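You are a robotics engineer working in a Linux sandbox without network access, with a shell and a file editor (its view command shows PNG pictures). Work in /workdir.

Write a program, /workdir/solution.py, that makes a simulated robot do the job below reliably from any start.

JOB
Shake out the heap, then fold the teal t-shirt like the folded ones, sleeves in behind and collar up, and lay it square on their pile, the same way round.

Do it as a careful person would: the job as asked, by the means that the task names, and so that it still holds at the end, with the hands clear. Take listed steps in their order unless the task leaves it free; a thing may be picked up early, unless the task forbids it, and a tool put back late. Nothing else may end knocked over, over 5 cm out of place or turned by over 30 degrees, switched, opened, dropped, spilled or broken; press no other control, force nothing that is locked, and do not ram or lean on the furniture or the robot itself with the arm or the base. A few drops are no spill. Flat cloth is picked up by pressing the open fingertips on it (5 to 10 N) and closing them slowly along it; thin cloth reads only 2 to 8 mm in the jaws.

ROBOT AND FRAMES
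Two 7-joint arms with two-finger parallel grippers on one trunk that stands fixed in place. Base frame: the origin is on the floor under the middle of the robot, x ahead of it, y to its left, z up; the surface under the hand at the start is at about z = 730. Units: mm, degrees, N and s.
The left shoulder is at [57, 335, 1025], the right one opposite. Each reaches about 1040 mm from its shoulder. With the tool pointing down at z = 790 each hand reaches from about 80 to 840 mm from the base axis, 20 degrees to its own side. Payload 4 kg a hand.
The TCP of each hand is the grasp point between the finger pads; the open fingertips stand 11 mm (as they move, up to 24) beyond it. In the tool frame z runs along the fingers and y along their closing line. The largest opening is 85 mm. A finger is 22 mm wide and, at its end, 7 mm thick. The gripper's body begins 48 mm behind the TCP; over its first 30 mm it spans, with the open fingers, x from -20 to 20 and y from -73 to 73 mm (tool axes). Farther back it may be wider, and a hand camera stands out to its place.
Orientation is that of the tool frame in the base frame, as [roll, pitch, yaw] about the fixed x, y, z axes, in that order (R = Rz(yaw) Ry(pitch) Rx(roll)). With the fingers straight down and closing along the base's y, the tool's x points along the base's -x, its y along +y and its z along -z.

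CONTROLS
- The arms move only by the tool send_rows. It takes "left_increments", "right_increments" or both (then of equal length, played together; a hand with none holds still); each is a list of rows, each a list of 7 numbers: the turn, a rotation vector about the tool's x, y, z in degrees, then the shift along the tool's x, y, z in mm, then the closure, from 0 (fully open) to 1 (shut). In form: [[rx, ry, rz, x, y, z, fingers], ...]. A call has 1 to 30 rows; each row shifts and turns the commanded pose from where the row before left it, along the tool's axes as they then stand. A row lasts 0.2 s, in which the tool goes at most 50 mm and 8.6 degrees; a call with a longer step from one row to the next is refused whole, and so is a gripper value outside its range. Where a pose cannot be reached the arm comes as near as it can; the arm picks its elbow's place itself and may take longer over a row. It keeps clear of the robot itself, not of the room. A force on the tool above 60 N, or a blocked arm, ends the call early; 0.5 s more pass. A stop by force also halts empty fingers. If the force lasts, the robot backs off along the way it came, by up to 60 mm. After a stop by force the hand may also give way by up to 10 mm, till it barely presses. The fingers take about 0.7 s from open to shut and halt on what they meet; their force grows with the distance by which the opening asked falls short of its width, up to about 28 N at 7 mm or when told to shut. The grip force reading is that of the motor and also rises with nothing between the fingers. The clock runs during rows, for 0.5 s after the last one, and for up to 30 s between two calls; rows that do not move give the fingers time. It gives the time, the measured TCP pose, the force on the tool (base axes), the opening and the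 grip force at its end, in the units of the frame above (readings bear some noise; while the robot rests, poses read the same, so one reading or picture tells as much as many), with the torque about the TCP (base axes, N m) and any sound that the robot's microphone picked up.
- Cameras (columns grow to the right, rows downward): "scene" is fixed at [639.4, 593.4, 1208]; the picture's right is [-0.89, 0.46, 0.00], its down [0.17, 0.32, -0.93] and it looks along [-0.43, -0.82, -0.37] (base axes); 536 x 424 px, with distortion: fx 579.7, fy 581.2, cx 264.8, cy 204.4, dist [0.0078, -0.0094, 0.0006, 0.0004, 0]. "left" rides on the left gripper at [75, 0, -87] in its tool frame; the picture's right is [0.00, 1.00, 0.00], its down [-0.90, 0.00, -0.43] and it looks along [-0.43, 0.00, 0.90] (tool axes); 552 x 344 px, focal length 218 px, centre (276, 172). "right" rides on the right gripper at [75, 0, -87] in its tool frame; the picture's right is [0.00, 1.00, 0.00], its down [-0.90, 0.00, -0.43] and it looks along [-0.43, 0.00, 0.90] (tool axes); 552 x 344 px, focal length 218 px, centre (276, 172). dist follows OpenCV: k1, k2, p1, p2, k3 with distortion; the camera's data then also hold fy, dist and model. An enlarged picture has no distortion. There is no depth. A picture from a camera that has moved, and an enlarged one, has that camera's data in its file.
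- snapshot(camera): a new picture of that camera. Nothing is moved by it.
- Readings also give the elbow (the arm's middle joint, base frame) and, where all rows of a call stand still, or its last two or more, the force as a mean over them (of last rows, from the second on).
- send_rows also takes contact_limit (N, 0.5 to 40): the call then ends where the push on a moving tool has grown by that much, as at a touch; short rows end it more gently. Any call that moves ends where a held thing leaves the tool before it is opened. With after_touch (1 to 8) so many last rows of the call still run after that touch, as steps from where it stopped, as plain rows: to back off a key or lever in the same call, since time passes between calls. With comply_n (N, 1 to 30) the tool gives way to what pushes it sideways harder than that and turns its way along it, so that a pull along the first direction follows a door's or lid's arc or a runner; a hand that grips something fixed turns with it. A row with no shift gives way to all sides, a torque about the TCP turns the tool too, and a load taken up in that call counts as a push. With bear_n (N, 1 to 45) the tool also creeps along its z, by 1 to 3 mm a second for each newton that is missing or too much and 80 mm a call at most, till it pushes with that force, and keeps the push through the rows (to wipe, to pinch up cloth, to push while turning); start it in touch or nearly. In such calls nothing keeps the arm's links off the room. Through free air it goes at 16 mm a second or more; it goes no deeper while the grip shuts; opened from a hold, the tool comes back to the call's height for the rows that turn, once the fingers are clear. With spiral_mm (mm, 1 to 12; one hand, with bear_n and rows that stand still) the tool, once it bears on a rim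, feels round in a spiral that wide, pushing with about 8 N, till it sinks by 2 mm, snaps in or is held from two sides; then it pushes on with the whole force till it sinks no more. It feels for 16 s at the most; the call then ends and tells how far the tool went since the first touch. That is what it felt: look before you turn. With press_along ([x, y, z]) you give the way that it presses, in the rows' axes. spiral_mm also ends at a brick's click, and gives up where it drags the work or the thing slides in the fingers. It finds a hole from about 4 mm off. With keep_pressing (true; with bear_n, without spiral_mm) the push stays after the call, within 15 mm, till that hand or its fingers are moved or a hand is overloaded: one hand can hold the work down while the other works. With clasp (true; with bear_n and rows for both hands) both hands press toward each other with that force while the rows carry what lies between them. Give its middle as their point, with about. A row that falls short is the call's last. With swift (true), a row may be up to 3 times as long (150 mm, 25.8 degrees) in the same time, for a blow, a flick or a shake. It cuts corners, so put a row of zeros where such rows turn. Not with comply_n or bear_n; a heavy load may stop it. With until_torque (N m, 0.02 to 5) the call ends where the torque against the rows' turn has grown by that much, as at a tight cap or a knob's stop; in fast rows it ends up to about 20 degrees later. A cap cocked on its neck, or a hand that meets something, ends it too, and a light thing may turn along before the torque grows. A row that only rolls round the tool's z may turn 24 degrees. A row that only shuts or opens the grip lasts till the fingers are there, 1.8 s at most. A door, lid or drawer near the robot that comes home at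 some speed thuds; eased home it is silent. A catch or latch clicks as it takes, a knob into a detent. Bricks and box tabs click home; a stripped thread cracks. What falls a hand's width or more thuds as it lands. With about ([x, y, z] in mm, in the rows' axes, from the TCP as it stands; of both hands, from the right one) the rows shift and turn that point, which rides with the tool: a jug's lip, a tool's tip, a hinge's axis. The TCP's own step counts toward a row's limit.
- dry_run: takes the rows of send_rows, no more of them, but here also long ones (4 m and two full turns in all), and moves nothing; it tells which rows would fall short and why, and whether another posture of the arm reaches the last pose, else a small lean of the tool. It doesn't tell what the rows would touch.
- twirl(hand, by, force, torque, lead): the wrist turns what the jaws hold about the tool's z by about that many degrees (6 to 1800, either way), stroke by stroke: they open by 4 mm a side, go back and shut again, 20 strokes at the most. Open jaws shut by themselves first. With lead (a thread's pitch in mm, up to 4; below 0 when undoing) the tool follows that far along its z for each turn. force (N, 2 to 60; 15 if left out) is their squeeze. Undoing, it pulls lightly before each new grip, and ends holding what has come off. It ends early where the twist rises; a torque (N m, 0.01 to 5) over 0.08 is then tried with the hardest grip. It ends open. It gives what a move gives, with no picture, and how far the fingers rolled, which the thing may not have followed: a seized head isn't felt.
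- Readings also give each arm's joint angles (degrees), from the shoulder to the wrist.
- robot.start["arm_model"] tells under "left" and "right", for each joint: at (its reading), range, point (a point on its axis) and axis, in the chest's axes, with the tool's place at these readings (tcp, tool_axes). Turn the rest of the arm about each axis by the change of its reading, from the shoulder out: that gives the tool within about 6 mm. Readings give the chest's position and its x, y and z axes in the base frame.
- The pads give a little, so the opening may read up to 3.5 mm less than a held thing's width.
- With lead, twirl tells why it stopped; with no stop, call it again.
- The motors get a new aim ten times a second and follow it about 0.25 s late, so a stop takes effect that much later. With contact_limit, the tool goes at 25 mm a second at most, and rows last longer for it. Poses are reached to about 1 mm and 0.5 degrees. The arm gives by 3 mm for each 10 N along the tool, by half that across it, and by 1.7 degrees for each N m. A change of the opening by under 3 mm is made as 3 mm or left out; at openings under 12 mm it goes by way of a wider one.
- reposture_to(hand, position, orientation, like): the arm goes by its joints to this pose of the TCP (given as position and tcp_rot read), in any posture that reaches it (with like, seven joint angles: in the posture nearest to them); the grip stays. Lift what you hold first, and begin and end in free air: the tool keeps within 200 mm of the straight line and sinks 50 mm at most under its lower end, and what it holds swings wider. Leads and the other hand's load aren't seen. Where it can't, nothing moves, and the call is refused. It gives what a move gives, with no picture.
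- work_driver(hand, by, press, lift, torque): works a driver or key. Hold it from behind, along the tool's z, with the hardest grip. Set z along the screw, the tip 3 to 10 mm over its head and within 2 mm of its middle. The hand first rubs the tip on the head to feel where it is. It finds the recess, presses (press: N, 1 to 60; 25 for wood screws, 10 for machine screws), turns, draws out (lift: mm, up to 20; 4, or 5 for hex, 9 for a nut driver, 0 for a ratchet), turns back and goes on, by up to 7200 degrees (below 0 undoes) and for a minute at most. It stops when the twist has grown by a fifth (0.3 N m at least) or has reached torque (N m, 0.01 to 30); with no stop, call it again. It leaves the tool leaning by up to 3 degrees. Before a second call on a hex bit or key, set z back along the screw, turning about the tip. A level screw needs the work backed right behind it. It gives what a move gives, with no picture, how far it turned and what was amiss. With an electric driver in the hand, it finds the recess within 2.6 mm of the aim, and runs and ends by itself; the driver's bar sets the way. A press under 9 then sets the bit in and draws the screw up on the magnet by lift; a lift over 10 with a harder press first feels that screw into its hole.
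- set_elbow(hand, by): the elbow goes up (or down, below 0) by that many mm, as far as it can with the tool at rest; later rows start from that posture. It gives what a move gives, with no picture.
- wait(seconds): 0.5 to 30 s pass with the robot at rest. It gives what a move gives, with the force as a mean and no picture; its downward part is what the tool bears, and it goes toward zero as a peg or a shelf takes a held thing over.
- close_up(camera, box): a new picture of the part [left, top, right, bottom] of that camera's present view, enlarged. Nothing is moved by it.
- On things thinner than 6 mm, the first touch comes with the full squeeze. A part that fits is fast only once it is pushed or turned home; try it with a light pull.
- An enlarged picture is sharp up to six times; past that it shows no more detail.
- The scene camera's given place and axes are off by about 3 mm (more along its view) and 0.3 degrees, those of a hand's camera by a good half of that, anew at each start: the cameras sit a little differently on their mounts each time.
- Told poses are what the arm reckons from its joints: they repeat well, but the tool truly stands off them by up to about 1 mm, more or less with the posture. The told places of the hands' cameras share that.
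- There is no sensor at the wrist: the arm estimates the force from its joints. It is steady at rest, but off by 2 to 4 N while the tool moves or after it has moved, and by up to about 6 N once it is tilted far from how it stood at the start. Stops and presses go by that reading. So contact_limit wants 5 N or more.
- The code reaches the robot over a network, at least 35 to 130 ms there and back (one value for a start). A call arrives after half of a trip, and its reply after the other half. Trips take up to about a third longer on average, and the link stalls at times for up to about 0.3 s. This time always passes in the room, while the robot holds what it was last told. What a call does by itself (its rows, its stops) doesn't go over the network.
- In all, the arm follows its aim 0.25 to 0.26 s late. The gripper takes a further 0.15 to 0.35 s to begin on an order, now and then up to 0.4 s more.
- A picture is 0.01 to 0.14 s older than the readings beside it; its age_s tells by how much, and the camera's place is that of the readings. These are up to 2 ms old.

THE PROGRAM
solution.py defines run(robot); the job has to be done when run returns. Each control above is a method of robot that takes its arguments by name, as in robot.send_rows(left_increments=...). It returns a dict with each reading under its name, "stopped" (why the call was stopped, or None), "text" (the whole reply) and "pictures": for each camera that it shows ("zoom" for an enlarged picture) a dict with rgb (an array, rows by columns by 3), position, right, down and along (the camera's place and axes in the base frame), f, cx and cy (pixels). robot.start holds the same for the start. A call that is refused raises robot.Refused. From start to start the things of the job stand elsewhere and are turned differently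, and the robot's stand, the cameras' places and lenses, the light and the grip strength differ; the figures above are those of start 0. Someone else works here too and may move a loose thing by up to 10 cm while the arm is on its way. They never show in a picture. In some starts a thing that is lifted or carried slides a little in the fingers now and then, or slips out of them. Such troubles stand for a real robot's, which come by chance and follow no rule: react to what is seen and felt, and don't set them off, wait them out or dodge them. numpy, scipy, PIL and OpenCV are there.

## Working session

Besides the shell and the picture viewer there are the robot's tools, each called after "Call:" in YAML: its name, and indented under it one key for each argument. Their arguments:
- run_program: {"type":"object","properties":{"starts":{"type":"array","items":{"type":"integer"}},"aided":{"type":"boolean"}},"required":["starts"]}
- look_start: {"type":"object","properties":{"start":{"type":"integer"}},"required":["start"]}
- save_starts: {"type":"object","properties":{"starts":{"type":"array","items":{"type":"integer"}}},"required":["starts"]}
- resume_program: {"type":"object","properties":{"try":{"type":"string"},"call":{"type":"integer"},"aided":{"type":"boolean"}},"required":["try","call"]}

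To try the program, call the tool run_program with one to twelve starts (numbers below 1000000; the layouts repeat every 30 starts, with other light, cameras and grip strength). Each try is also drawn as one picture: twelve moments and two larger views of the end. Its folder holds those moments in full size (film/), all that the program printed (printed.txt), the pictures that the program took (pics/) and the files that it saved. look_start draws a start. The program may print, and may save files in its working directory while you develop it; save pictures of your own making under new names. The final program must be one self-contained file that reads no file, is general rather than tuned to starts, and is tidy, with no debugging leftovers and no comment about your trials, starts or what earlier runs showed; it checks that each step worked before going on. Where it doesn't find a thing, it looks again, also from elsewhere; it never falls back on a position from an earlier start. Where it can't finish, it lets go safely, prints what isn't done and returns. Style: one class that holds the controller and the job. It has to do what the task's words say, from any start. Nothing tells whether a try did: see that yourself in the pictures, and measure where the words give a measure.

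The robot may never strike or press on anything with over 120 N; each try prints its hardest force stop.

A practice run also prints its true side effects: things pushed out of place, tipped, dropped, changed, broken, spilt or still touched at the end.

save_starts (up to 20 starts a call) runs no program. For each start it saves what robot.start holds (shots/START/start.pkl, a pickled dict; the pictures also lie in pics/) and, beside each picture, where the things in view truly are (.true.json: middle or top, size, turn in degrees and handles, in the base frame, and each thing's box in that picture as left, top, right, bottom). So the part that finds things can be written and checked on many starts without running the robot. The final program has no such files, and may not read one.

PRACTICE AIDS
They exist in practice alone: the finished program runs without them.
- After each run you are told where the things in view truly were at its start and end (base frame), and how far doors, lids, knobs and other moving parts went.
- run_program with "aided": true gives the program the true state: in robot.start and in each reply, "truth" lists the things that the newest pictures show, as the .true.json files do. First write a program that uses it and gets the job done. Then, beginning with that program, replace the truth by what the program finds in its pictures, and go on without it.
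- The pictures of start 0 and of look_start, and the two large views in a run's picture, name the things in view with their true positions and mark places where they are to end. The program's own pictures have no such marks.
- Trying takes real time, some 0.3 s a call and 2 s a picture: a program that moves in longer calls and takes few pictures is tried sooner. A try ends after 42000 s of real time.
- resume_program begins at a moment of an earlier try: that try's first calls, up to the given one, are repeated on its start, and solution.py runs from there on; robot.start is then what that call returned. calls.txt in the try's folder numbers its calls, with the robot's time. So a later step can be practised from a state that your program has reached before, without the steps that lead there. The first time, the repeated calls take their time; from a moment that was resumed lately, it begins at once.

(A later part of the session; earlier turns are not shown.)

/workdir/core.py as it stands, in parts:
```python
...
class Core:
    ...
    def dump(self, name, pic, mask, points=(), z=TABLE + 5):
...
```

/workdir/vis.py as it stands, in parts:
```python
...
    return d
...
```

```bash
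cd /workdir && cat mock0.py kin.py vis.py tile.py mk.sh; ls runs; ls runs/006_start0 runs/006_start0/pics; cat runs/006_start0/calls.txt | head -80
```

```text
# kinematic-only stand-in, to catch slips of the pen before a real try
import pickle, numpy as np, sys, cv2, os
from scipy.spatial.transform import Rotation as Rot
from kin import Arm
from vis import hit, proj
class Refused(Exception): pass
class Mock:
    Refused=Refused
    def __init__(s,n):
        s.start=pickle.load(open(f'/workdir/shots/{n}/start.pkl','rb')); s.arm={h:Arm(h) for h in ('left','right')}
        s.q={h:np.array(s.start[h+'_joint angles']) for h in s.arm}; s.g={h:0 for h in s.arm}; s.t=0
        for h in s.arm: s.q[h]=s.arm[h].ik(s.q[h],np.array(s.start[h+'_position']),Rot.from_euler('xyz',s.start[h+'_tcp_rot'],degrees=True).as_matrix())[0]
    def rep(s,txt=''):
        r=dict(stopped=None,text='clock'+txt,clock=s.t,pictures={},truth=[dict(own_corners=[[500,0,800]]*4,corners=[[500,0,800]]*4,neck=[500,0,800],lies_open=0)])
        for h,a in s.arm.items():
            p,R,P,_=a.fk(s.q[h]); r[h+'_position']=p.round(1).tolist(); r[h+'_tcp_rot']=Rot.from_matrix(R).as_euler('xyz',degrees=True).round(1).tolist()
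            r[h+'_wrist_force']=[0,0,0]; r[h+'_grip_width']=round(85*(1-s.g[h]),1); r[h+'_finger_force']=0; r[h+'_joint angles']=s.q[h].round(1).tolist()
        return r
    def send_rows(s,left_increments=None,right_increments=None,swift=False,**k):
        txt=''
        for h,rows in (('left',left_increments),('right',right_increments)):
            if not rows: continue
            n=len(rows); assert n<=30
            p,R,_,_=s.arm[h].fk(s.q[h]); m=3 if swift else 1
            for r in rows:
                if np.linalg.norm(r[3:6])>50*m or np.linalg.norm(r[:3])>8.6*m: raise Refused(str(r))
                p=p+R@r[3:6]; R=R@Rot.from_rotvec(r[:3],degrees=True).as_matrix(); s.g[h]=r[6]
                q0=s.q[h]; s.q[h],e,er,P=s.arm[h].ik(s.q[h],p,R,12)
                if e>2 or er>1: txt+=f'\n{h} short {e:.0f} {er:.0f} at {p.round()} q {s.q[h].round()}'
                if min(P[3][1],P[5][1])<-440: txt+=f'\n{h} near wall {P[3].round()} {P[5].round()}'
                if np.abs(s.q[h]-q0).max()>30: txt+=f'\n{h} fast joint {(s.q[h]-q0).round()}'
        s.t+=0.2*n+0.65
        return s.rep(txt)
    def snapshot(s,camera):
        r=s.rep(); src=s.start['pictures']['left']
        if camera=='scene': r['pictures'][camera]=s.start['pictures'][camera]; return r
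        p,R,_,_=s.arm[camera].fk(s.q[camera])
        c=dict(position=p+R@[75,0,-87],right=R[:,1],down=R@[-.9028,0,-.43],along=R@[-.43,0,.9028],f=217.5,cx=276.,cy=172.)
        uv,_=proj(src,hit(c,np.stack(np.meshgrid(np.arange(552),np.arange(344)),-1),730))
        c['rgb']=cv2.remap(src['rgb'],uv.astype('f4'),None,1,borderValue=(128,128,128)); r['pictures'][camera]=c
        return r
    def close_up(s,camera,box): return s.snapshot(camera)
if __name__=='__main__':
    import solution
    os.makedirs('tmp/mock',exist_ok=True); os.chdir('tmp/mock')
    solution.run(Mock(int(sys.argv[1])))
import numpy as np, pickle
from scipy.spatial.transform import Rotation as Rot
M=pickle.load(open('/workdir/shots/0/start.pkl','rb'))['arm_model']
CH=np.array([0,0,1024.8])
def rodr(a,t):
    K=np.array([[0,-a[2],a[1]],[a[2],0,-a[0]],[-a[1],a[0],0]])
    return np.eye(3)+np.sin(t)*K+(1-np.cos(t))*K@K
class Arm:
    def __init__(s,h):
        m=M[h]; s.h=h
        s.at=np.array(m['at']); s.rng=np.array(m['range']); s.pt=np.array(m['point'])+CH
        s.ax=np.array(m['axis']); s.ax/=np.linalg.norm(s.ax,axis=1)[:,None]
        s.tcp=np.array(m['tcp'])+CH; s.R=Rot.from_matrix(np.array(m['tool_axes']).T).as_matrix()
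    def fk(s,q):
        R=np.eye(3); t=np.zeros(3); P=[];A=[]
        for i in range(7):
            p=R@s.pt[i]+t; a=R@s.ax[i]; P.append(p);A.append(a)
            D=rodr(a,np.radians(q[i]-s.at[i])); R=D@R; t=D@(t-p)+p
        return R@s.tcp+t, R@s.R, np.array(P), np.array(A)
    def jac(s,q):
        p,R,P,A=s.fk(q)
        return p,R,P,np.vstack([np.cross(A,p-P).T/300,A.T])
    def ik(s,q,pt,Rt,it=30,qref=None,k=0.0):
        q=np.array(q,float)
        for n in range(it):
            p,R,P,J=s.jac(q)
            e=np.r_[(pt-p)/300,Rot.from_matrix(Rt@R.T).as_rotvec()]
            free=np.ones(7,bool)
            for _ in range(3):
                Jf=J*free
                Ji=Jf.T@np.linalg.inv(Jf@Jf.T+1e-4*np.eye(6))
                dq=Ji@e
                if qref is not None and n<it-4: dq+=(np.eye(7)-Ji@Jf)@(k*np.radians(qref-q)*free)
                dq=np.degrees(dq); dq*=min(1,10/max(1e-9,np.abs(dq).max()))
                bad=((q+dq<s.rng[:,0])&(q<=s.rng[:,0]+1e-6))|((q+dq>s.rng[:,1])&(q>=s.rng[:,1]-1e-6))
                if not bad.any(): break
                free&=~bad
            q=np.clip(q+dq,s.rng[:,0],s.rng[:,1])
            if qref is None and np.abs(e).max()<1e-4: break
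        p,R,P,A=s.fk(q)
        return q,np.linalg.norm(pt-p),np.degrees(np.linalg.norm(Rot.from_matrix(Rt@R.T).as_rotvec())),P
if __name__=='__main__':
    for i in range(30):
        s=pickle.load(open(f'/workdir/shots/{i}/start.pkl','rb'))
        a=Arm('right'); p,R,P,A=a.fk(s['right_joint angles'])
        print(i,s['right_joint angles'],s['right_position'],np.round(p-s['right_position'],1),s['right_elbow'],s['left_joint angles'][6])
import json, cv2, numpy as np
def load(p):
    d=json.load(open(p.replace('.png','.json')))
    d={k:(np.array(v) if isinstance(v,list) else v) for k,v in d.items()}
    d['rgb']=cv2.imread(p)[:,:,::-1].copy()
    return d
def proj(c,P):
    d=np.asarray(P,float)-c['position']
    z=d@c['along']
    return np.stack([c['cx']+c['f']*(d@c['right'])/z, c['cy']+c.get('fy',c['f'])*(d@c['down'])/z],-1), z
def hit(c,uv,z):
    uv=np.asarray(uv,float)
    r=c['along']+((uv[...,0]-c['cx'])/c['f'])[...,None]*c['right']+((uv[...,1]-c['cy'])/c.get('fy',c['f']))[...,None]*c['down']
    return c['position']+r*((z-c['position'][2])/r[...,2])[...,None]
def rect(c,z=730,x=(50,1200),y=(-700,950),s=2.0,grid=True):
    X,Y=np.meshgrid(np.arange(x[1],x[0],-s),np.arange(y[1],y[0],-s),indexing='ij')
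    uv,d=proj(c,np.stack([X,Y,np.full_like(X,z)],-1))
    uv[d<=0]=-10
    im=cv2.remap(c['rgb'][:,:,::-1],(uv[...,0]-.5).astype('f4'),(uv[...,1]-.5).astype('f4'),cv2.INTER_LINEAR)
    if grid:
        for v in range(-1000,1300,100):
            r=int((x[1]-v)/s); q=int((y[1]-v)/s)
            if 0<=r<im.shape[0]: im[r,::4]=(255,255,0); cv2.putText(im,str(v),(0,r),0,0.35,(0,255,255),1)
            if 0<=q<im.shape[1]: im[::4,q]=(255,255,0); cv2.putText(im,str(v),(q,10),0,0.35,(0,255,255),1)
    return im
import sys, cv2, numpy as np, os
def tile(files, out, cols=3, w=None):
    ims=[]
    for f in files:
        im=cv2.imread(f) if isinstance(f,str) else f
        if w: im=cv2.resize(im,(w,int(im.shape[0]*w/im.shape[1])),interpolation=cv2.INTER_AREA if w<im.shape[1] else cv2.INTER_CUBIC)
        im=im.copy()
        if isinstance(f,str): cv2.putText(im,'/'.join(f.split('/')[-3::2]),(4,14),0,0.45,(0,255,255),1)
        ims.append(im)
    H=max(i.shape[0] for i in ims); W=max(i.shape[1] for i in ims)
    rows=(len(ims)+cols-1)//cols
    o=np.zeros((rows*H,cols*W,3),np.uint8)
    for k,im in enumerate(ims):
        o[k//cols*H:k//cols*H+im.shape[0],k%cols*W:k%cols*W+im.shape[1]]=im
    cv2.imwrite(out,o)
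if __name__=='__main__':
    tile(sys.argv[4:],sys.argv[1],int(sys.argv[2]),int(sys.argv[3]) or None)
#!/bin/bash
cat core.py $1 > solution.py
002_start1
004_start0
005_start0
005_start1
005_start2
005_start3
006_start0
006_start1
006_start10
006_start12
006_start15
006_start19
006_start2
006_start22
006_start3
006_start5
006_start6
006_start9
runs/006_start0:
calls.txt
dbg_01_heap.png
dbg_02_laid.png
dbg_03_laid.png
dbg_04_laid.png
dbg_05_diag.png
film
film.png
pics
printed.txt
solution.py

runs/006_start0/pics:
000_left.json
000_left.png
000_right.json
000_right.png
000_scene.json
000_scene.png
002_left.json
002_left.png
003_right.json
003_right.png
015_left.json
015_left.png
016_scene.json
016_scene.png
019_left.json
019_left.png
030_left.json
030_left.png
031_scene.json
031_scene.png
034_left.json
034_left.png
045_left.json
045_left.png
046_scene.json
046_scene.png
048_left.json
048_left.png
058_scene.json
058_scene.png
063_left.json
063_left.png
064_right.json
064_right.png
065_zoom.json
065_zoom.png
066_zoom.json
066_zoom.png
1 3.5 s send_rows
2 3.6 s snapshot
3 3.7 s snapshot
4 6.5 s send_rows
5 8.9 s send_rows
6 10.1 s send_rows
7 11.6 s send_rows
8 25.4 s send_rows
9 29.7 s send_rows
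10 32.4 s send_rows
11 32.5 s snapshot
12 32.7 s snapshot
13 37.7 s send_rows
14 37.9 s snapshot
15 39.6 s send_rows
16 42.0 s send_rows
17 43.2 s send_rows
18 44.7 s send_rows
19 53.5 s send_rows
20 57.1 s send_rows
21 59.8 s send_rows
22 59.9 s snapshot
23 60.0 s snapshot
24 65.3 s send_rows
25 65.4 s snapshot
26 67.9 s send_rows
27 70.5 s send_rows
28 72.5 s send_rows
29 74.0 s send_rows
30 79.4 s send_rows
31 83.4 s send_rows
32 86.8 s send_rows
33 87.0 s snapshot
34 87.1 s snapshot
35 91.8 s send_rows
36 91.9 s snapshot
37 94.6 s send_rows
38 95.9 s send_rows
39 97.3 s send_rows
40 106.7 s send_rows
41 110.7 s send_rows
42 114.5 s send_rows
43 114.6 s snapshot
44 121.9 s send_rows
45 123.0 s send_rows
46 125.7 s send_rows
47 125.8 s snapshot
48 126.0 s snapshot
49 126.3 s close_up
50 126.4 s close_up
```

```bash
cd /workdir && python3 tile.py tmp/t.png 4 480 runs/006_start*/dbg_0*diag.png && lscpu | head -20 && which gcc cc clang tcc as ld rustc go node java gfortran; python3 -c "import cv2; print(cv2.__version__); print(cv2.ocl.haveOpenCL())"; pip list 2>/dev/null
```

```text
4.12.0
Falsebash: lscpu: command not found
which: no gcc in (/usr/local/sbin:/usr/local/bin:/usr/sbin:/usr/bin:/sbin:/bin)
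which: no cc in (/usr/local/sbin:/usr/local/bin:/usr/sbin:/usr/bin:/sbin:/bin)
which: no clang in (/usr/local/sbin:/usr/local/bin:/usr/sbin:/usr/bin:/sbin:/bin)
which: no tcc in (/usr/local/sbin:/usr/local/bin:/usr/sbin:/usr/bin:/sbin:/bin)
which: no as in (/usr/local/sbin:/usr/local/bin:/usr/sbin:/usr/bin:/sbin:/bin)
which: no ld in (/usr/local/sbin:/usr/local/bin:/usr/sbin:/usr/bin:/sbin:/bin)
which: no rustc in (/usr/local/sbin:/usr/local/bin:/usr/sbin:/usr/bin:/sbin:/bin)
which: no go in (/usr/local/sbin:/usr/local/bin:/usr/sbin:/usr/bin:/sbin:/bin)
which: no node in (/usr/local/sbin:/usr/local/bin:/usr/sbin:/usr/bin:/sbin:/bin)
which: no java in (/usr/local/sbin:/usr/local/bin:/usr/sbin:/usr/bin:/sbin:/bin)
which: no gfortran in (/usr/local/sbin:/usr/local/bin:/usr/sbin:/usr/bin:/sbin:/bin)
```

View /workdir/tmp/t.png

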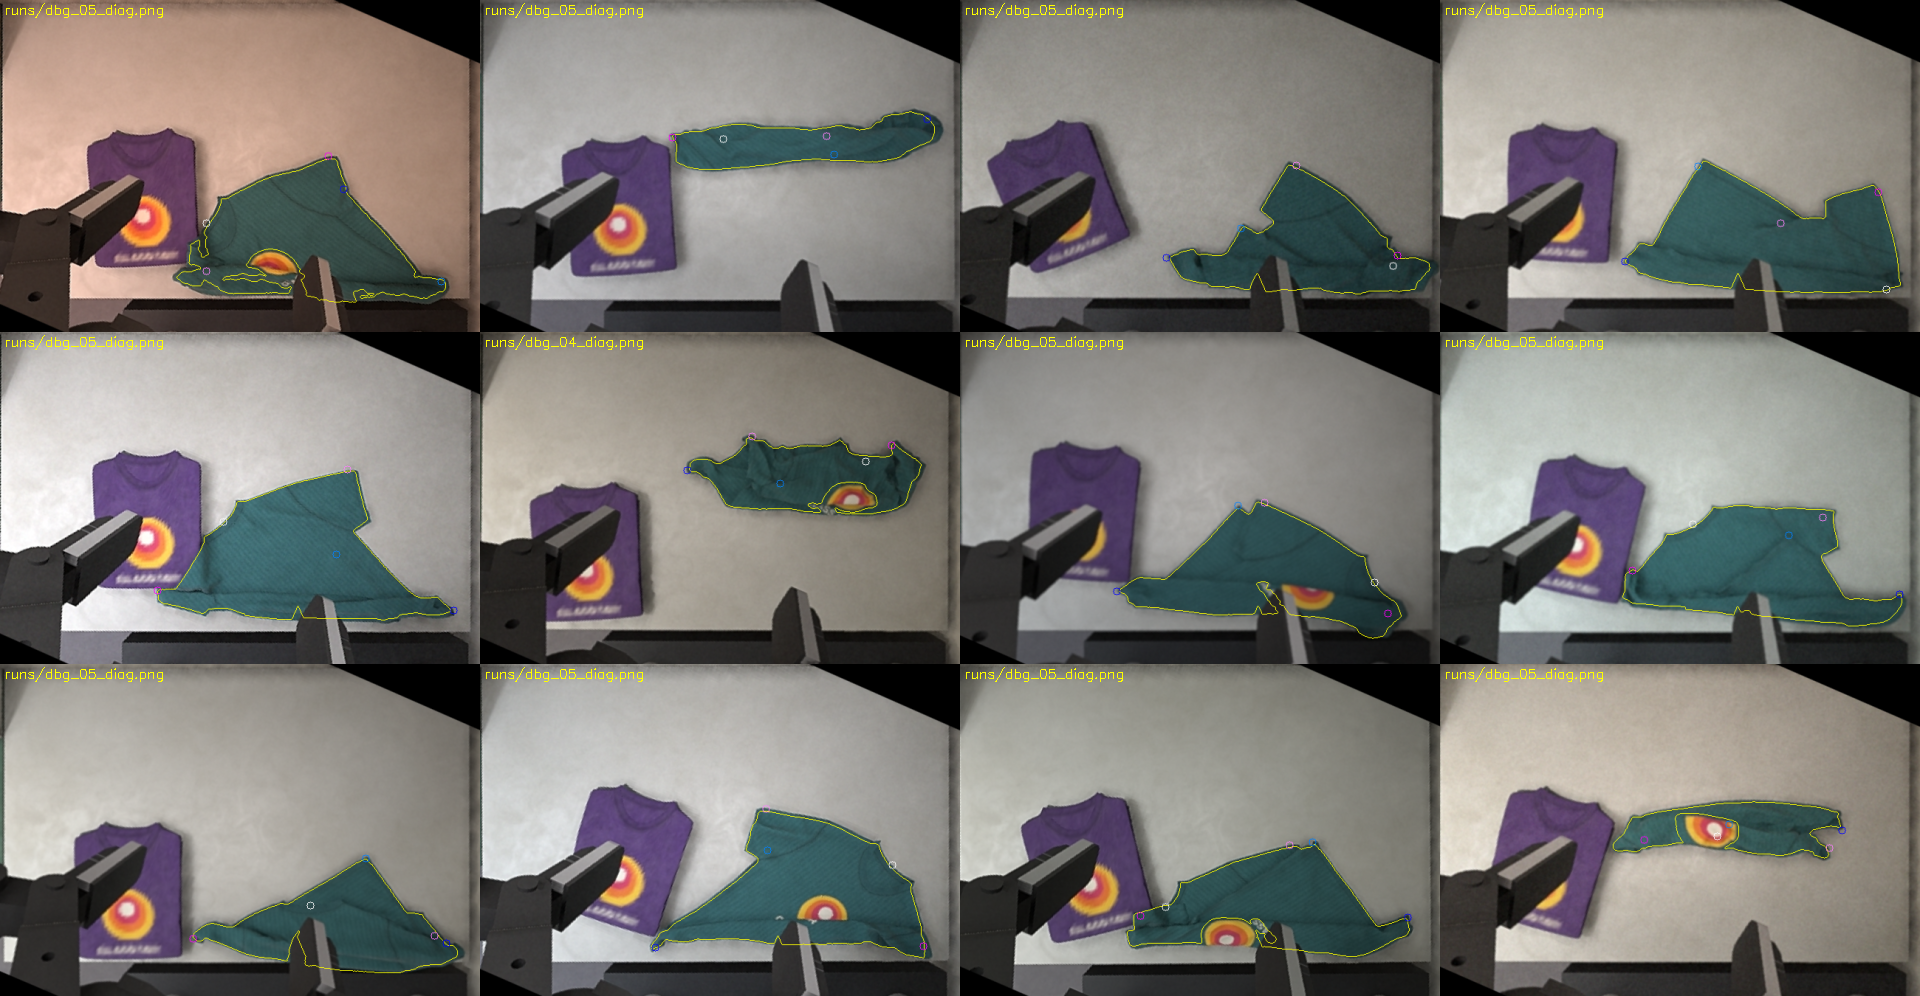

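View /workdir/runs/006_start0/film.png

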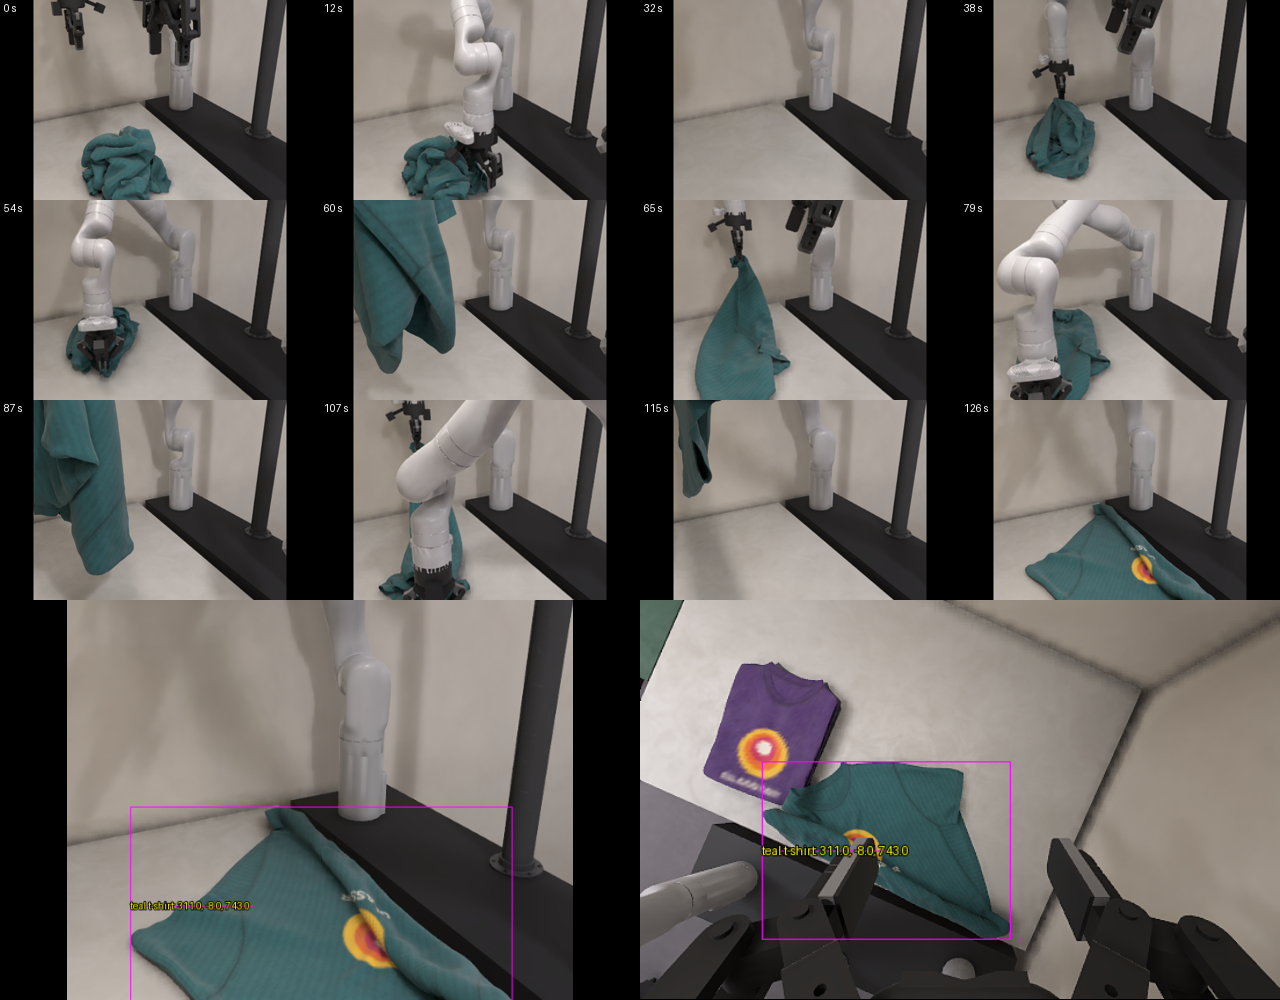

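```bash
mkdir -p /workdir/sim && cd /workdir/sim && cat > jit.py <<'EOF'
# Tiny Python-subset -> x86-64 (AVX) compiler. Types: int and 4-float vector (floats are splats).
import ast, ctypes, mmap, struct, numpy as np
IR=[0,1,2,6,7,8,9,10,11]
class Jit:
    def __init__(s,size=96<<20):
        s.mem=mmap.mmap(-1,size); s.base=ctypes.addressof(ctypes.c_char.from_buffer(s.mem)); s.top=64
        s.arr={}; s.const={}; s.glob={}; s.keep=[]; s.consts={}
    def alloc(s,n):
        o=s.top; s.top+=(n+63)//64*64 if n>16 else 16; assert s.top<len(s.mem); return o
    def array(s,name,kind,n):
        s.top=(s.top+63)//64*64
        o=s.alloc(max(32,n*(16 if kind=='v' else 4))); s.arr[name]=(kind,o)
        a=np.frombuffer(s.mem,np.int32 if kind=='i' else np.float32,n*(4 if kind=='v' else 1),o)
        return a.reshape(n,4) if kind=='v' else a
    def vconst(s,b):
        if b not in s.const:
            o=s.alloc(16); s.mem[o:o+16]=b; s.const[b]=o
        return s.const[b]
    def compile(s,src):
        out={}
        for f in ast.parse(src).body:
            code=Fn(s).build(f); m=mmap.mmap(-1,len(code)+16,prot=7); m.write(code); s.keep.append(m)
            out[f.name]=ctypes.CFUNCTYPE(ctypes.c_long)(ctypes.addressof(ctypes.c_char.from_buffer(m)))
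        return out
class Fn:
    def __init__(s,j): s.j=j; s.b=bytearray(); s.var={}; s.lab=[]; s.fix=[]; s.loops=[]; s.n=0
    def modrm(s,reg,rm):
        if isinstance(rm,int): return 0,rm>>3,bytes([0xC0|(reg&7)<<3|rm&7])
        d,idx,sc=rm
        if idx is None: return 0,0,bytes([0x80|(reg&7)<<3|3])+struct.pack('<i',d)
        return idx>>3,0,bytes([0x84|(reg&7)<<3,sc<<6|(idx&7)<<3|3])+struct.pack('<i',d)
    def op(s,opc,reg,rm,w=1,tail=b''):
        X,B,m=s.modrm(reg,rm); s.b+=bytes([0x40|w<<3|(reg>>3)<<2|X<<1|B,*opc])+m+tail
    def vex(s,opc,reg,v,rm,pp=0,mp=1,w=0,imm=None):
        assert reg<16
        X,B,m=s.modrm(reg,rm); s.b+=bytes([0xC4,(~(reg>>3)&1)<<7|(~X&1)<<6|(~B&1)<<5|mp,w<<7|(~v&15)<<3|pp,opc])+m+(bytes([imm]) if imm is not None else b'')
    def label(s): s.lab.append(None); return len(s.lab)-1
    def put(s,l): s.lab[l]=len(s.b)
    def jump(s,l,cc=None):
        s.b+=bytes([0xE9] if cc is None else [0x0F,0x80|cc]); s.fix.append((len(s.b),l)); s.b+=b'\0\0\0\0'
    def cval(s,e):
        if isinstance(e,ast.Constant): return e.value
        if isinstance(e,ast.Name) and e.id in s.j.consts: return s.j.consts[e.id]
        if isinstance(e,ast.UnaryOp) and isinstance(e.op,ast.USub) and s.cval(e.operand) is not None: return -s.cval(e.operand)
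    def type(s,e):
        c=s.cval(e)
        if c is not None: return 'i' if isinstance(c,int) else 'v'
        if isinstance(e,ast.Name): return s.var[e.id][0]
        if isinstance(e,ast.Subscript): return 'i' if s.j.arr[e.value.id][0]=='i' else 'v'
        if isinstance(e,ast.BinOp): return 'i' if s.type(e.left)==s.type(e.right)=='i' else 'v'
        if isinstance(e,ast.UnaryOp): return s.type(e.operand)
        if isinstance(e,ast.Call): return 'i' if e.func.id in('int','less') else 'v'
        raise TypeError(ast.dump(e))
    def addr(s,e,r,k):
        kind,o=s.j.arr[e.value.id]; i=e.slice; size=16 if kind=='v' else 4
        if s.cval(i) is not None: return (o+size*s.cval(i),None,0)
        if isinstance(i,ast.BinOp) and isinstance(i.op,ast.Add) and s.cval(i.right) is not None: o+=size*s.cval(i.right); i=i.left
        s.gi(i,r,k)
        if kind=='v': s.op([0x03],IR[k],IR[k]); return (o,IR[k],3)
        return (o,IR[k],2)
    def iop(s,e,r,k):
        if isinstance(e,ast.Name) and e.id in s.var: return (s.var[e.id][1],None,0)
        s.gi(e,r,k); return IR[k]
    def gi(s,e,r,k):
        assert s.type(e)=='i',ast.unparse(e)
        R=IR[k]; c=s.cval(e)
        if c is not None: s.op([0xC7],0,R,tail=struct.pack('<i',c))
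        elif isinstance(e,ast.Name): s.op([0x8B],R,(s.var[e.id][1],None,0))
        elif isinstance(e,ast.Subscript): s.op([0x63],R,s.addr(e,r,k))
        elif isinstance(e,ast.UnaryOp): s.gi(e.operand,r,k); s.op([0xF7],3,R)
        elif isinstance(e,ast.BinOp):
            s.gi(e.left,r,k); t=type(e.op)
            if t in(ast.LShift,ast.RShift): s.op([0xC1],4 if t is ast.LShift else 7,R,tail=bytes([s.cval(e.right)]))
            else: s.op({ast.Add:[3],ast.Sub:[0x2B],ast.Mult:[0xF,0xAF],ast.BitAnd:[0x23],ast.BitOr:[0xB],ast.BitXor:[0x33]}[t],R,s.iop(e.right,r,k+1))
        elif e.func.id=='int':
            s.gv(e.args[0],r,k); s.vex(0x08,r,0,r,1,3,imm=9); s.vex(0x2C,R,0,r,2,1,1)
        else:
            s.gv(e.args[0],r,k); s.vex(0xC2,r,r,s.vop(e.args[1],r+1,k),imm=1); s.vex(0x50,R,0,r)
    def K(s,*v): return (s.j.vconst(struct.pack('<4f',*v)),None,0)
    def vop(s,e,r,k):
        c=s.cval(e)
        if c is not None: return s.K(c,c,c,c)
        if isinstance(e,ast.Name):
            assert s.var[e.id][0]=='v',e.id
            return (s.var[e.id][1],None,0)
        if isinstance(e,ast.Subscript) and s.j.arr[e.value.id][0]=='v': return s.addr(e,r,k)
        s.gv(e,r,k); return r
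    def perm(s,d,src,imm): s.vex(0x04,d,0,src,1,3,imm=imm)
    def gv(s,e,r,k):
        if s.cval(e) is not None or isinstance(e,ast.Name): s.vex(0x10,r,0,s.vop(e,r,k))
        elif isinstance(e,ast.Subscript):
            kind=s.j.arr[e.value.id][0]; assert kind!='i',ast.unparse(e)
            if kind=='v': s.vex(0x10,r,0,s.addr(e,r,k))
            else: s.vex(0x18,r,0,s.addr(e,r,k),1,2)
        elif isinstance(e,ast.UnaryOp): s.gv(e.operand,r,k); s.vex(0x57,r,r,s.K(-0.,-0.,-0.,-0.))
        elif isinstance(e,ast.BinOp):
            s.gv(e.left,r,k); s.vex({ast.Add:0x58,ast.Mult:0x59,ast.Sub:0x5C,ast.Div:0x5E}[type(e.op)],r,r,s.vop(e.right,r+1,k))
        else:
            f=e.func.id; a=e.args
            if f=='float': s.gi(a[0],r,k); s.vex(0x6E,r,0,IR[k],1); s.vex(0x5B,r,0,r); s.perm(r,r,0); return
            if f in 'XYZW': s.perm(r,s.vop(a[0],r,k),0x55*'XYZW'.index(f)); return
            s.gv(a[0],r,k)
            if f=='sqrt': s.vex(0x51,r,0,r)
            elif f=='abs': s.vex(0x54,r,r,(s.j.vconst(b'\xff\xff\xff\x7f'*4),None,0))
            elif f in('min','max'): s.vex(0x5D if f=='min' else 0x5F,r,r,s.vop(a[1],r+1,k))
            elif f=='dot':
                s.vex(0x59,r,r,s.vop(a[1],r+1,k)); s.perm(r+1,r,0x55); s.perm(r+2,r,0xAA); s.perm(r,r,0); s.vex(0x58,r,r,r+1); s.vex(0x58,r,r,r+2)
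            elif f=='cross':
                s.gv(a[1],r+1,k); s.perm(r+2,r+1,0xC9); s.perm(r+3,r,0xC9); s.vex(0x59,r,r,r+2); s.vex(0x59,r+1,r+1,r+3); s.vex(0x5C,r,r,r+1); s.perm(r,r,0xC9)
            elif f=='vec':
                for n in (1,2,3): s.vex(0x0C,r,r,s.vop(a[n],r+1,k),1,3,imm=1<<n)
            else: raise NameError(f)
    def cond(s,e,l,when):
        if isinstance(e,ast.BoolOp):
            if isinstance(e.op,ast.And)!=when:
                for v in e.values: s.cond(v,l,when)
            else:
                t=s.label()
                for v in e.values[:-1]: s.cond(v,t,not when)
                s.cond(e.values[-1],l,when); s.put(t)
            return
        a,b,o=e.left,e.comparators[0],type(e.ops[0])
        if s.type(a)==s.type(b)=='i':
            s.gi(a,0,0); s.op([0x3B],0,s.iop(b,0,1)); cc={ast.Eq:4,ast.NotEq:5,ast.Lt:12,ast.GtE:13,ast.LtE:14,ast.Gt:15}[o]
        else:
            s.gv(a,0,0); s.vex(0x2F,0,0,s.vop(b,1,0)); cc={ast.Eq:4,ast.NotEq:5,ast.Lt:2,ast.GtE:3,ast.LtE:6,ast.Gt:7}[o]
        s.jump(l,cc if when else cc^1)
    def assign(s,t,e):
        if isinstance(t,ast.Name):
            if t.id not in s.var: s.var[t.id]=(s.type(e),s.j.alloc(16))
            ty,o=s.var[t.id]
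            if ty=='i': s.gi(e,0,0); s.op([0x89],0,(o,None,0))
            else: s.gv(e,0,0); s.vex(0x11,0,0,(o,None,0))
        else:
            kind=s.j.arr[t.value.id][0]
            if kind=='i': s.gi(e,0,0); s.op([0x89],0,s.addr(t,0,1),w=0)
            else: s.gv(e,0,0); s.vex(0x11,0,0,s.addr(t,1,0),pp=0 if kind=='v' else 2)
    def block(s,body):
        for t in body:
            if isinstance(t,ast.Assign): s.assign(t.targets[0],t.value)
            elif isinstance(t,ast.AugAssign): s.assign(t.target,ast.BinOp(t.target,t.op,t.value))
            elif isinstance(t,ast.If):
                a=s.label(); s.cond(t.test,a,False); s.block(t.body)
                if t.orelse: b=s.label(); s.jump(b); s.put(a); s.block(t.orelse); s.put(b)
                else: s.put(a)
            elif isinstance(t,ast.For):
                g=t.iter.args; s.n+=1; end=ast.Name(f'_e{s.n}')
                s.assign(end,g[-1]); s.assign(t.target,g[0] if len(g)==2 else ast.Constant(0))
                top,nxt,out=s.label(),s.label(),s.label(); test=ast.Compare(t.target,[ast.Lt()],[end])
                s.cond(test,out,False); s.put(top); s.loops.append((nxt,out)); s.block(t.body); s.loops.pop()
                s.put(nxt); s.assign(t.target,ast.BinOp(t.target,ast.Add(),ast.Constant(1))); s.cond(test,top,True); s.put(out)
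            elif isinstance(t,ast.While):
                top,out=s.label(),s.label(); s.put(top); s.cond(t.test,out,False); s.loops.append((top,out)); s.block(t.body); s.loops.pop(); s.jump(top); s.put(out)
            elif isinstance(t,ast.Continue): s.jump(s.loops[-1][0])
            elif isinstance(t,ast.Break): s.jump(s.loops[-1][1])
            elif isinstance(t,ast.Pass): pass
            else: raise SyntaxError(ast.dump(t))
    def build(s,f):
        s.b+=b'\x53\x48\xBB'+struct.pack('<Q',s.j.base)
        s.b+=b'\x0F\xAE\x5C\x24\xF8'+b'\xC7\x44\x24\xF0'+struct.pack('<I',0x9FC0)+b'\x0F\xAE\x54\x24\xF0'
        s.block(f.body); s.b+=b'\x0F\xAE\x54\x24\xF8\x5B\xC3'
        for p,l in s.fix: s.b[p:p+4]=struct.pack('<i',s.lab[l]-p-4)
        return bytes(s.b)
if __name__=='__main__':
    j=Jit(); A=j.array('A','v',10); B=j.array('B','v',10); F=j.array('F','f',10); I=j.array('I','i',10)
    A[:]=np.random.randn(10,4); A0=A.copy()
    f=j.compile('''
def t():
    for i in range(9):
        B[i]=cross(A[i],A[i+1])*2-vec(1,2,3,4)
        F[i]=sqrt(dot(A[i],A[i]))+float(i)
        if X(A[i])>0 and Y(A[i])>0 or i==8: I[i]=int(Z(A[i])*10)
        else: I[i]=-less(A[i],0.0)
''')
    f['t'](); print(np.abs(B[:9,:3]-(np.cross(A[:9,:3],A[1:,:3])*2-[1,2,3])).max(), np.abs(F[:9]-np.linalg.norm(A[:9,:3],axis=1)-np.arange(9)).max(), I, A.round(2))
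EOF
python3 jit.py
```

```text
2.384185791015625e-07 4.76837158203125e-07 [-11  -6 -15 -10   0  -6  -6  -6  -7   0] [[-1.22 -1.05  0.39 -0.33]
 [ 0.15 -0.85 -0.65  0.42]
 [-1.45 -0.52 -1.41 -0.82]
 [ 2.89 -0.84  0.92 -1.42]
 [ 0.11  0.79  0.08 -0.62]
 [ 1.43  0.35 -0.52  0.26]
 [ 1.11 -1.34 -1.06  1.21]
 [ 0.41 -0.79 -0.17  0.06]
 [ 0.05  0.47 -0.64 -0.07]
 [-0.45  0.58 -0.21  0.85]]
```

```bash
cd /workdir && python3 tile.py tmp/t.png 3 640 runs/006_start1/pics/06[3-6]*.png runs/006_start{2,5,12,22,10,3}/pics/0*_zoom.png 2>&1 | tail -3; ls runs/006_start1/pics | tail; python3 - <<'EOF'
import glob,json,numpy as np
for i in range(30):
    f=sorted(glob.glob(f'/workdir/shots/{i}/pics/*left*.true.json'))
    T=json.load(open(f[0]))
    T=T if isinstance(T,list) else T.get('things',T)
    if i==0: print(json.dumps(T)[:1500])
EOF
```

```text
056_scene.json
056_scene.png
061_left.json
061_left.png
062_right.json
062_right.png
063_zoom.json
063_zoom.png
064_zoom.json
064_zoom.png
[{"name": "teal t-shirt", "centre": [446.0, 8.0, 774.0], "corners": [[338.0, 79.0, 740.0], [383.0, -68.0, 791.0], [536.0, -63.0, 733.0], [512.0, 153.0, 737.0]], "top_z": 874.0, "own_corners": [[540.0, 15.0, 733.0], [436.0, -11.0, 732.0], [527.0, 133.0, 742.0], [515.0, -52.0, 731.0]], "lies_open": 0.12, "neck": [337.0, 39.0, 734.0], "box": [111, 64, 258, 177]}, {"name": "folded purple t-shirt", "centre": [466.0, 400.0, 759.0], "size": [286.0, 372.0, 20.0], "yaw": -86.0, "tilt": 0, "foot_top_z": [750.0, 769.0], "box": [308, 30, 468, 207]}, {"name": "folded grey t-shirt", "centre": [482.0, 408.0, 739.0], "size": [286.0, 372.0, 20.0], "yaw": -89.0, "tilt": 0, "foot_top_z": [726.0, 752.0]}]
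```

View /workdir/tmp/t.png

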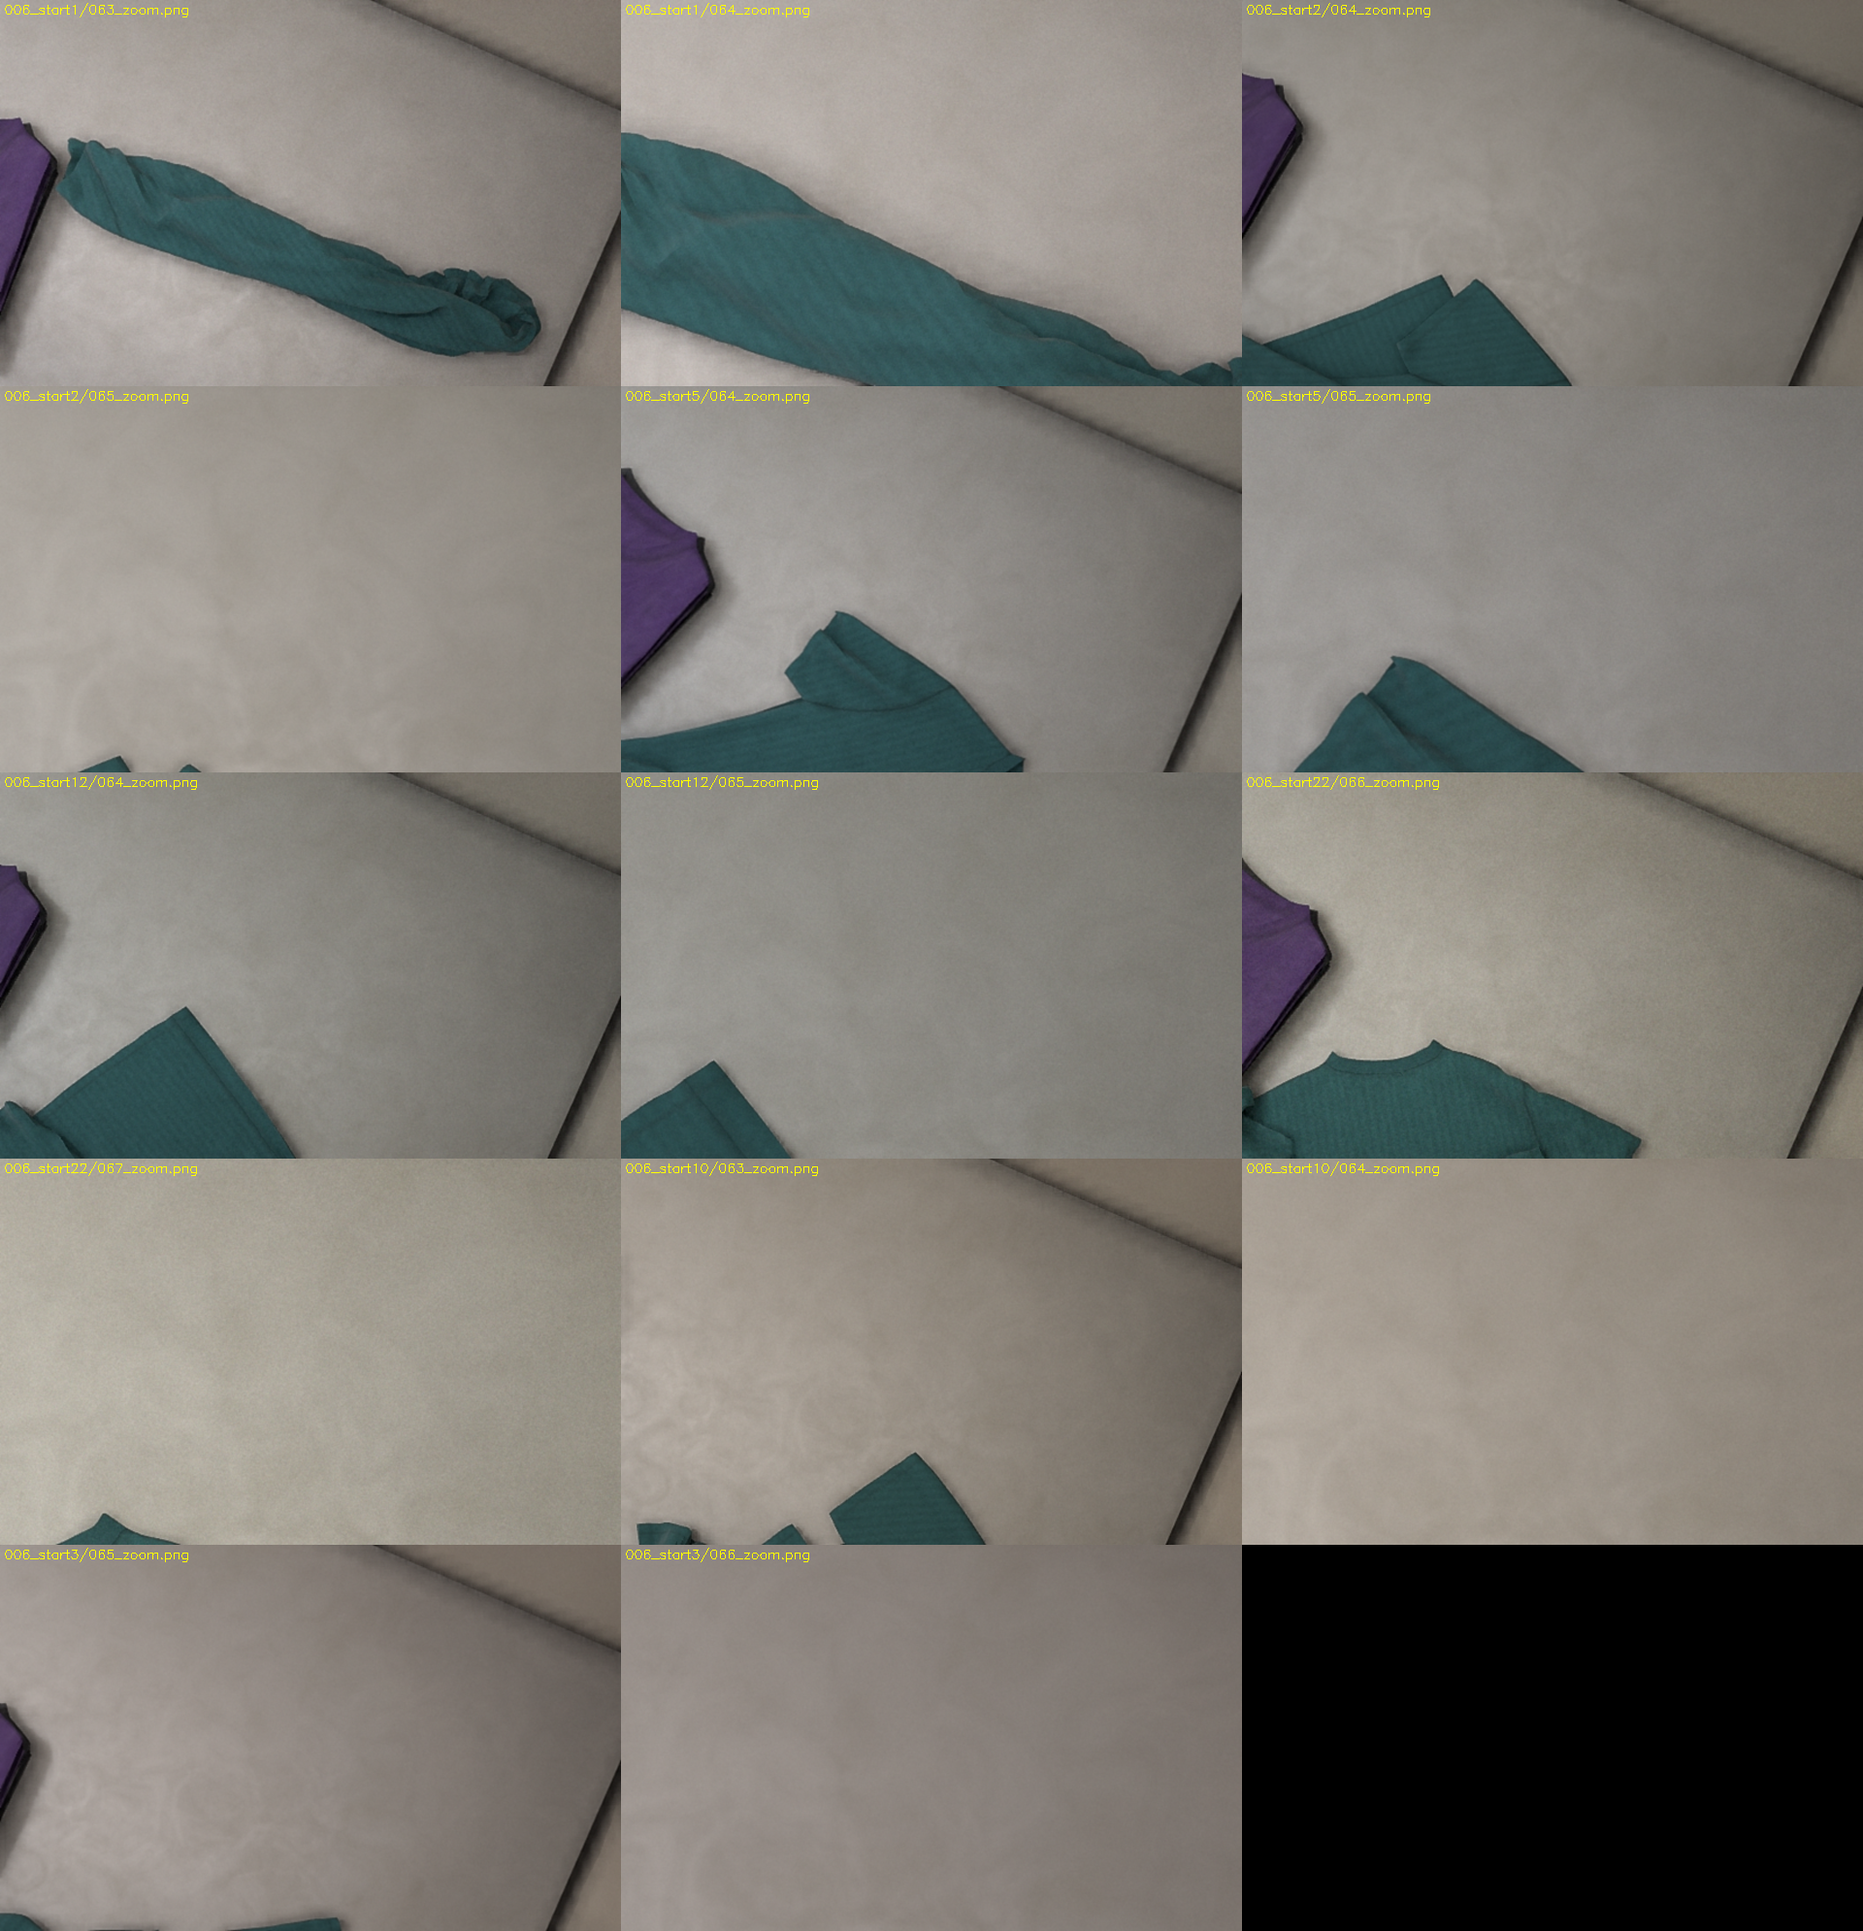

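```bash
cd /workdir && python3 - <<'EOF'
import glob,json,numpy as np
for i in range(30):
    P=None
    for f in sorted(glob.glob(f'/workdir/shots/{i}/pics/*.true.json')):
        for t in json.load(open(f)):
            if 'purple' in t['name']: P=t
    if P is None: print(i,None); continue
    c=np.array(P['centre'][:2]); a=np.radians(P['yaw']+90); u=np.array([np.cos(a),np.sin(a)]); v=np.array([-u[1],u[0]])
    S=np.array([57,-335]); SL=np.array([57,335])
    r=lambda p,S=S: int(np.linalg.norm(p-S))
    print(i,c,P['yaw']+90,'miny',int(min((c+s*186*u-143*v)[1] for s in(1,-1))),'nearR',(c-179*u-100*v).round(),r(c-179*u-100*v),'nearL r',r(c-179*u+100*v,SL),'farR',r(c+179*u-100*v),'midR',r(c+60*u-100*v))
EOF
```

```text
Traceback (most recent call last):
  File "<stdin>", line 6, in <module>
TypeError: string indices must be integers, not 'str'
```

```bash
cd /workdir && python3 - <<'EOF'
import glob,json,numpy as np
out={}
for i in range(30):
    P=None
    for f in sorted(glob.glob(f'/workdir/shots/{i}/pics/*.true.json')):
        T=json.load(open(f)); T=T if isinstance(T,list) else T.get('things',T)
        for t in T:
            if 'purple' in t['name']: P=t
    if P is None: print(i,None); continue
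    out[i]=[*P['centre'][:2],P['yaw']+90]
    c=np.array(P['centre'][:2]); a=np.radians(P['yaw']+90); u=np.array([np.cos(a),np.sin(a)]); v=np.array([-u[1],u[0]])
    S=np.array([57,-335]); SL=np.array([57,335])
    r=lambda p,S=S: int(np.linalg.norm(p-S))
    print(i,c,P['yaw']+90,'miny',int(min((c+s*186*u-143*v)[1] for s in(1,-1))),'nearR',(c-179*u-100*v).round(),r(c-179*u-100*v),'nearL r',r(c-179*u+100*v,SL),'farR',r(c+179*u-100*v),'midR',r(c+60*u-100*v))
json.dump(out,open('sim/piles.json','w'))
import pickle
m=pickle.load(open('shots/0/start.pkl','rb'))['arm_model']
print(m['right'])
EOF
```

```text
0 [466. 400.] 4.0 miny 244 nearR [294. 288.] 666 nearL r 270 farR 879 midR 797
1 [446. 415.] 4.0 miny 259 nearR [274. 303.] 673 nearL r 263 farR 877 midR 797
2 [512. 457.] -5.0 miny 298 nearR [325. 373.] 756 nearL r 371 farR 920 midR 853
3 [389. 443.] 1.0 miny 296 nearR [212. 340.] 692 nearL r 254 farR 852 midR 784
4 [419. 481.] -1.0 miny 334 nearR [238. 384.] 741 nearL r 310 farR 893 midR 829
5 [476. 394.] -18.0 miny 200 nearR [275. 354.] 722 nearL r 349 farR 804 midR 759
6 [457. 441.] 14.0 miny 257 nearR [308. 301.] 683 nearL r 257 farR 937 midR 844
7 [463. 459.] -13.0 miny 277 nearR [266. 402.] 765 nearL r 364 farR 861 midR 813
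8 [425. 383.] 5.0 miny 224 nearR [255. 268.] 634 nearL r 224 farR 842 midR 761
9 None
10 [474. 523.] 22.0 miny 320 nearR [345. 363.] 755 nearL r 302 farR 1038 midR 938
11 [459. 427.] 1.0 miny 280 nearR [282. 324.] 696 nearL r 290 farR 884 midR 809
12 [477. 464.] -3.0 miny 311 nearR [293. 374.] 746 nearL r 342 farR 909 midR 842
13 [432. 460.] 7.0 miny 295 nearR [267. 339.] 705 nearL r 274 farR 913 midR 832
14 [507. 475.] 20.0 miny 277 nearR [373. 320.] 727 nearL r 301 farR 1014 midR 913
15 [494. 388.] 2.0 miny 238 nearR [319. 282.] 669 nearL r 293 farR 882 midR 800
16 [430. 422.] 8.0 miny 254 nearR [267. 298.] 666 nearL r 242 farR 885 midR 801
17 [458. 455.] 15.0 miny 268 nearR [311. 312.] 695 nearL r 264 farR 952 midR 858
18 [506. 417.] 20.0 miny 219 nearR [372. 262.] 674 nearL r 271 farR 970 midR 866
19 [406. 495.] 4.0 miny 339 nearR [234. 383.] 739 nearL r 296 farR 915 midR 843
20 [516. 516.] 20.0 miny 318 nearR [382. 361.] 767 nearL r 333 farR 1052 midR 952
21 [462. 501.] -6.0 miny 339 nearR [274. 420.] 785 nearL r 370 farR 918 midR 860
22 [475. 404.] -12.0 miny 225 nearR [279. 343.] 713 nearL r 333 farR 832 midR 776
23 [457. 446.] -11.0 miny 270 nearR [262. 382.] 745 nearL r 344 farR 854 midR 802
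24 [469. 419.] -14.0 miny 235 nearR [271. 365.] 732 nearL r 345 farR 831 midR 782
25 [513. 521.] -8.0 miny 353 nearR [322. 447.] 825 nearL r 426 farR 958 midR 901
26 [474. 443.] -15.0 miny 256 nearR [275. 393.] 759 nearL r 368 farR 849 midR 803
27 [491. 498.] -1.0 miny 351 nearR [310. 401.] 778 nearL r 369 farR 952 midR 882
28 [464. 526.] 10.0 miny 352 nearR [305. 396.] 772 nearL r 335 farR 995 midR 911
29 [474. 487.] 17.0 miny 295 nearR [332. 339.] 727 nearL r 291 farR 993 midR 898
{'at': [-28.88, 27.45, -62.08, 82.87, 24.26, 83.86, 146.85], 'range': [[-175.0, 175.0], [-126.0, 126.0], [-175.0, 175.0], [2.0, 145.0], [-175.0, 175.0], [-117.0, 117.0], [-175.0, 175.0]], 'point': [[60.0, -330.0, -128.4], [57.4, -334.7, 0.0], [139.2, -387.1, 186.7], [221.2, -428.9, 376.0], [392.2, -311.2, 356.9], [480.6, -253.7, 345.9], [481.0, -253.5, 178.5]], 'axis': [[0.0, 0.0, 1.0], [0.483, 0.8756, 0.0], [-0.4036, 0.2226, -0.8875], [-0.4604, 0.7888, 0.4073], [-0.8347, -0.5409, 0.104], [-0.5439, 0.8391, -0.0015], [-0.0033, -0.0003, 1.0]], 'slides': [False, False, False, False, False, False, False], 'tcp': [481.5, -253.5, 36.4], 'tool_axes': [[-1.0, 0.0034, -0.0033], [0.0034, 1.0, 0.0003], [0.0033, 0.0003, -1.0]]}
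```

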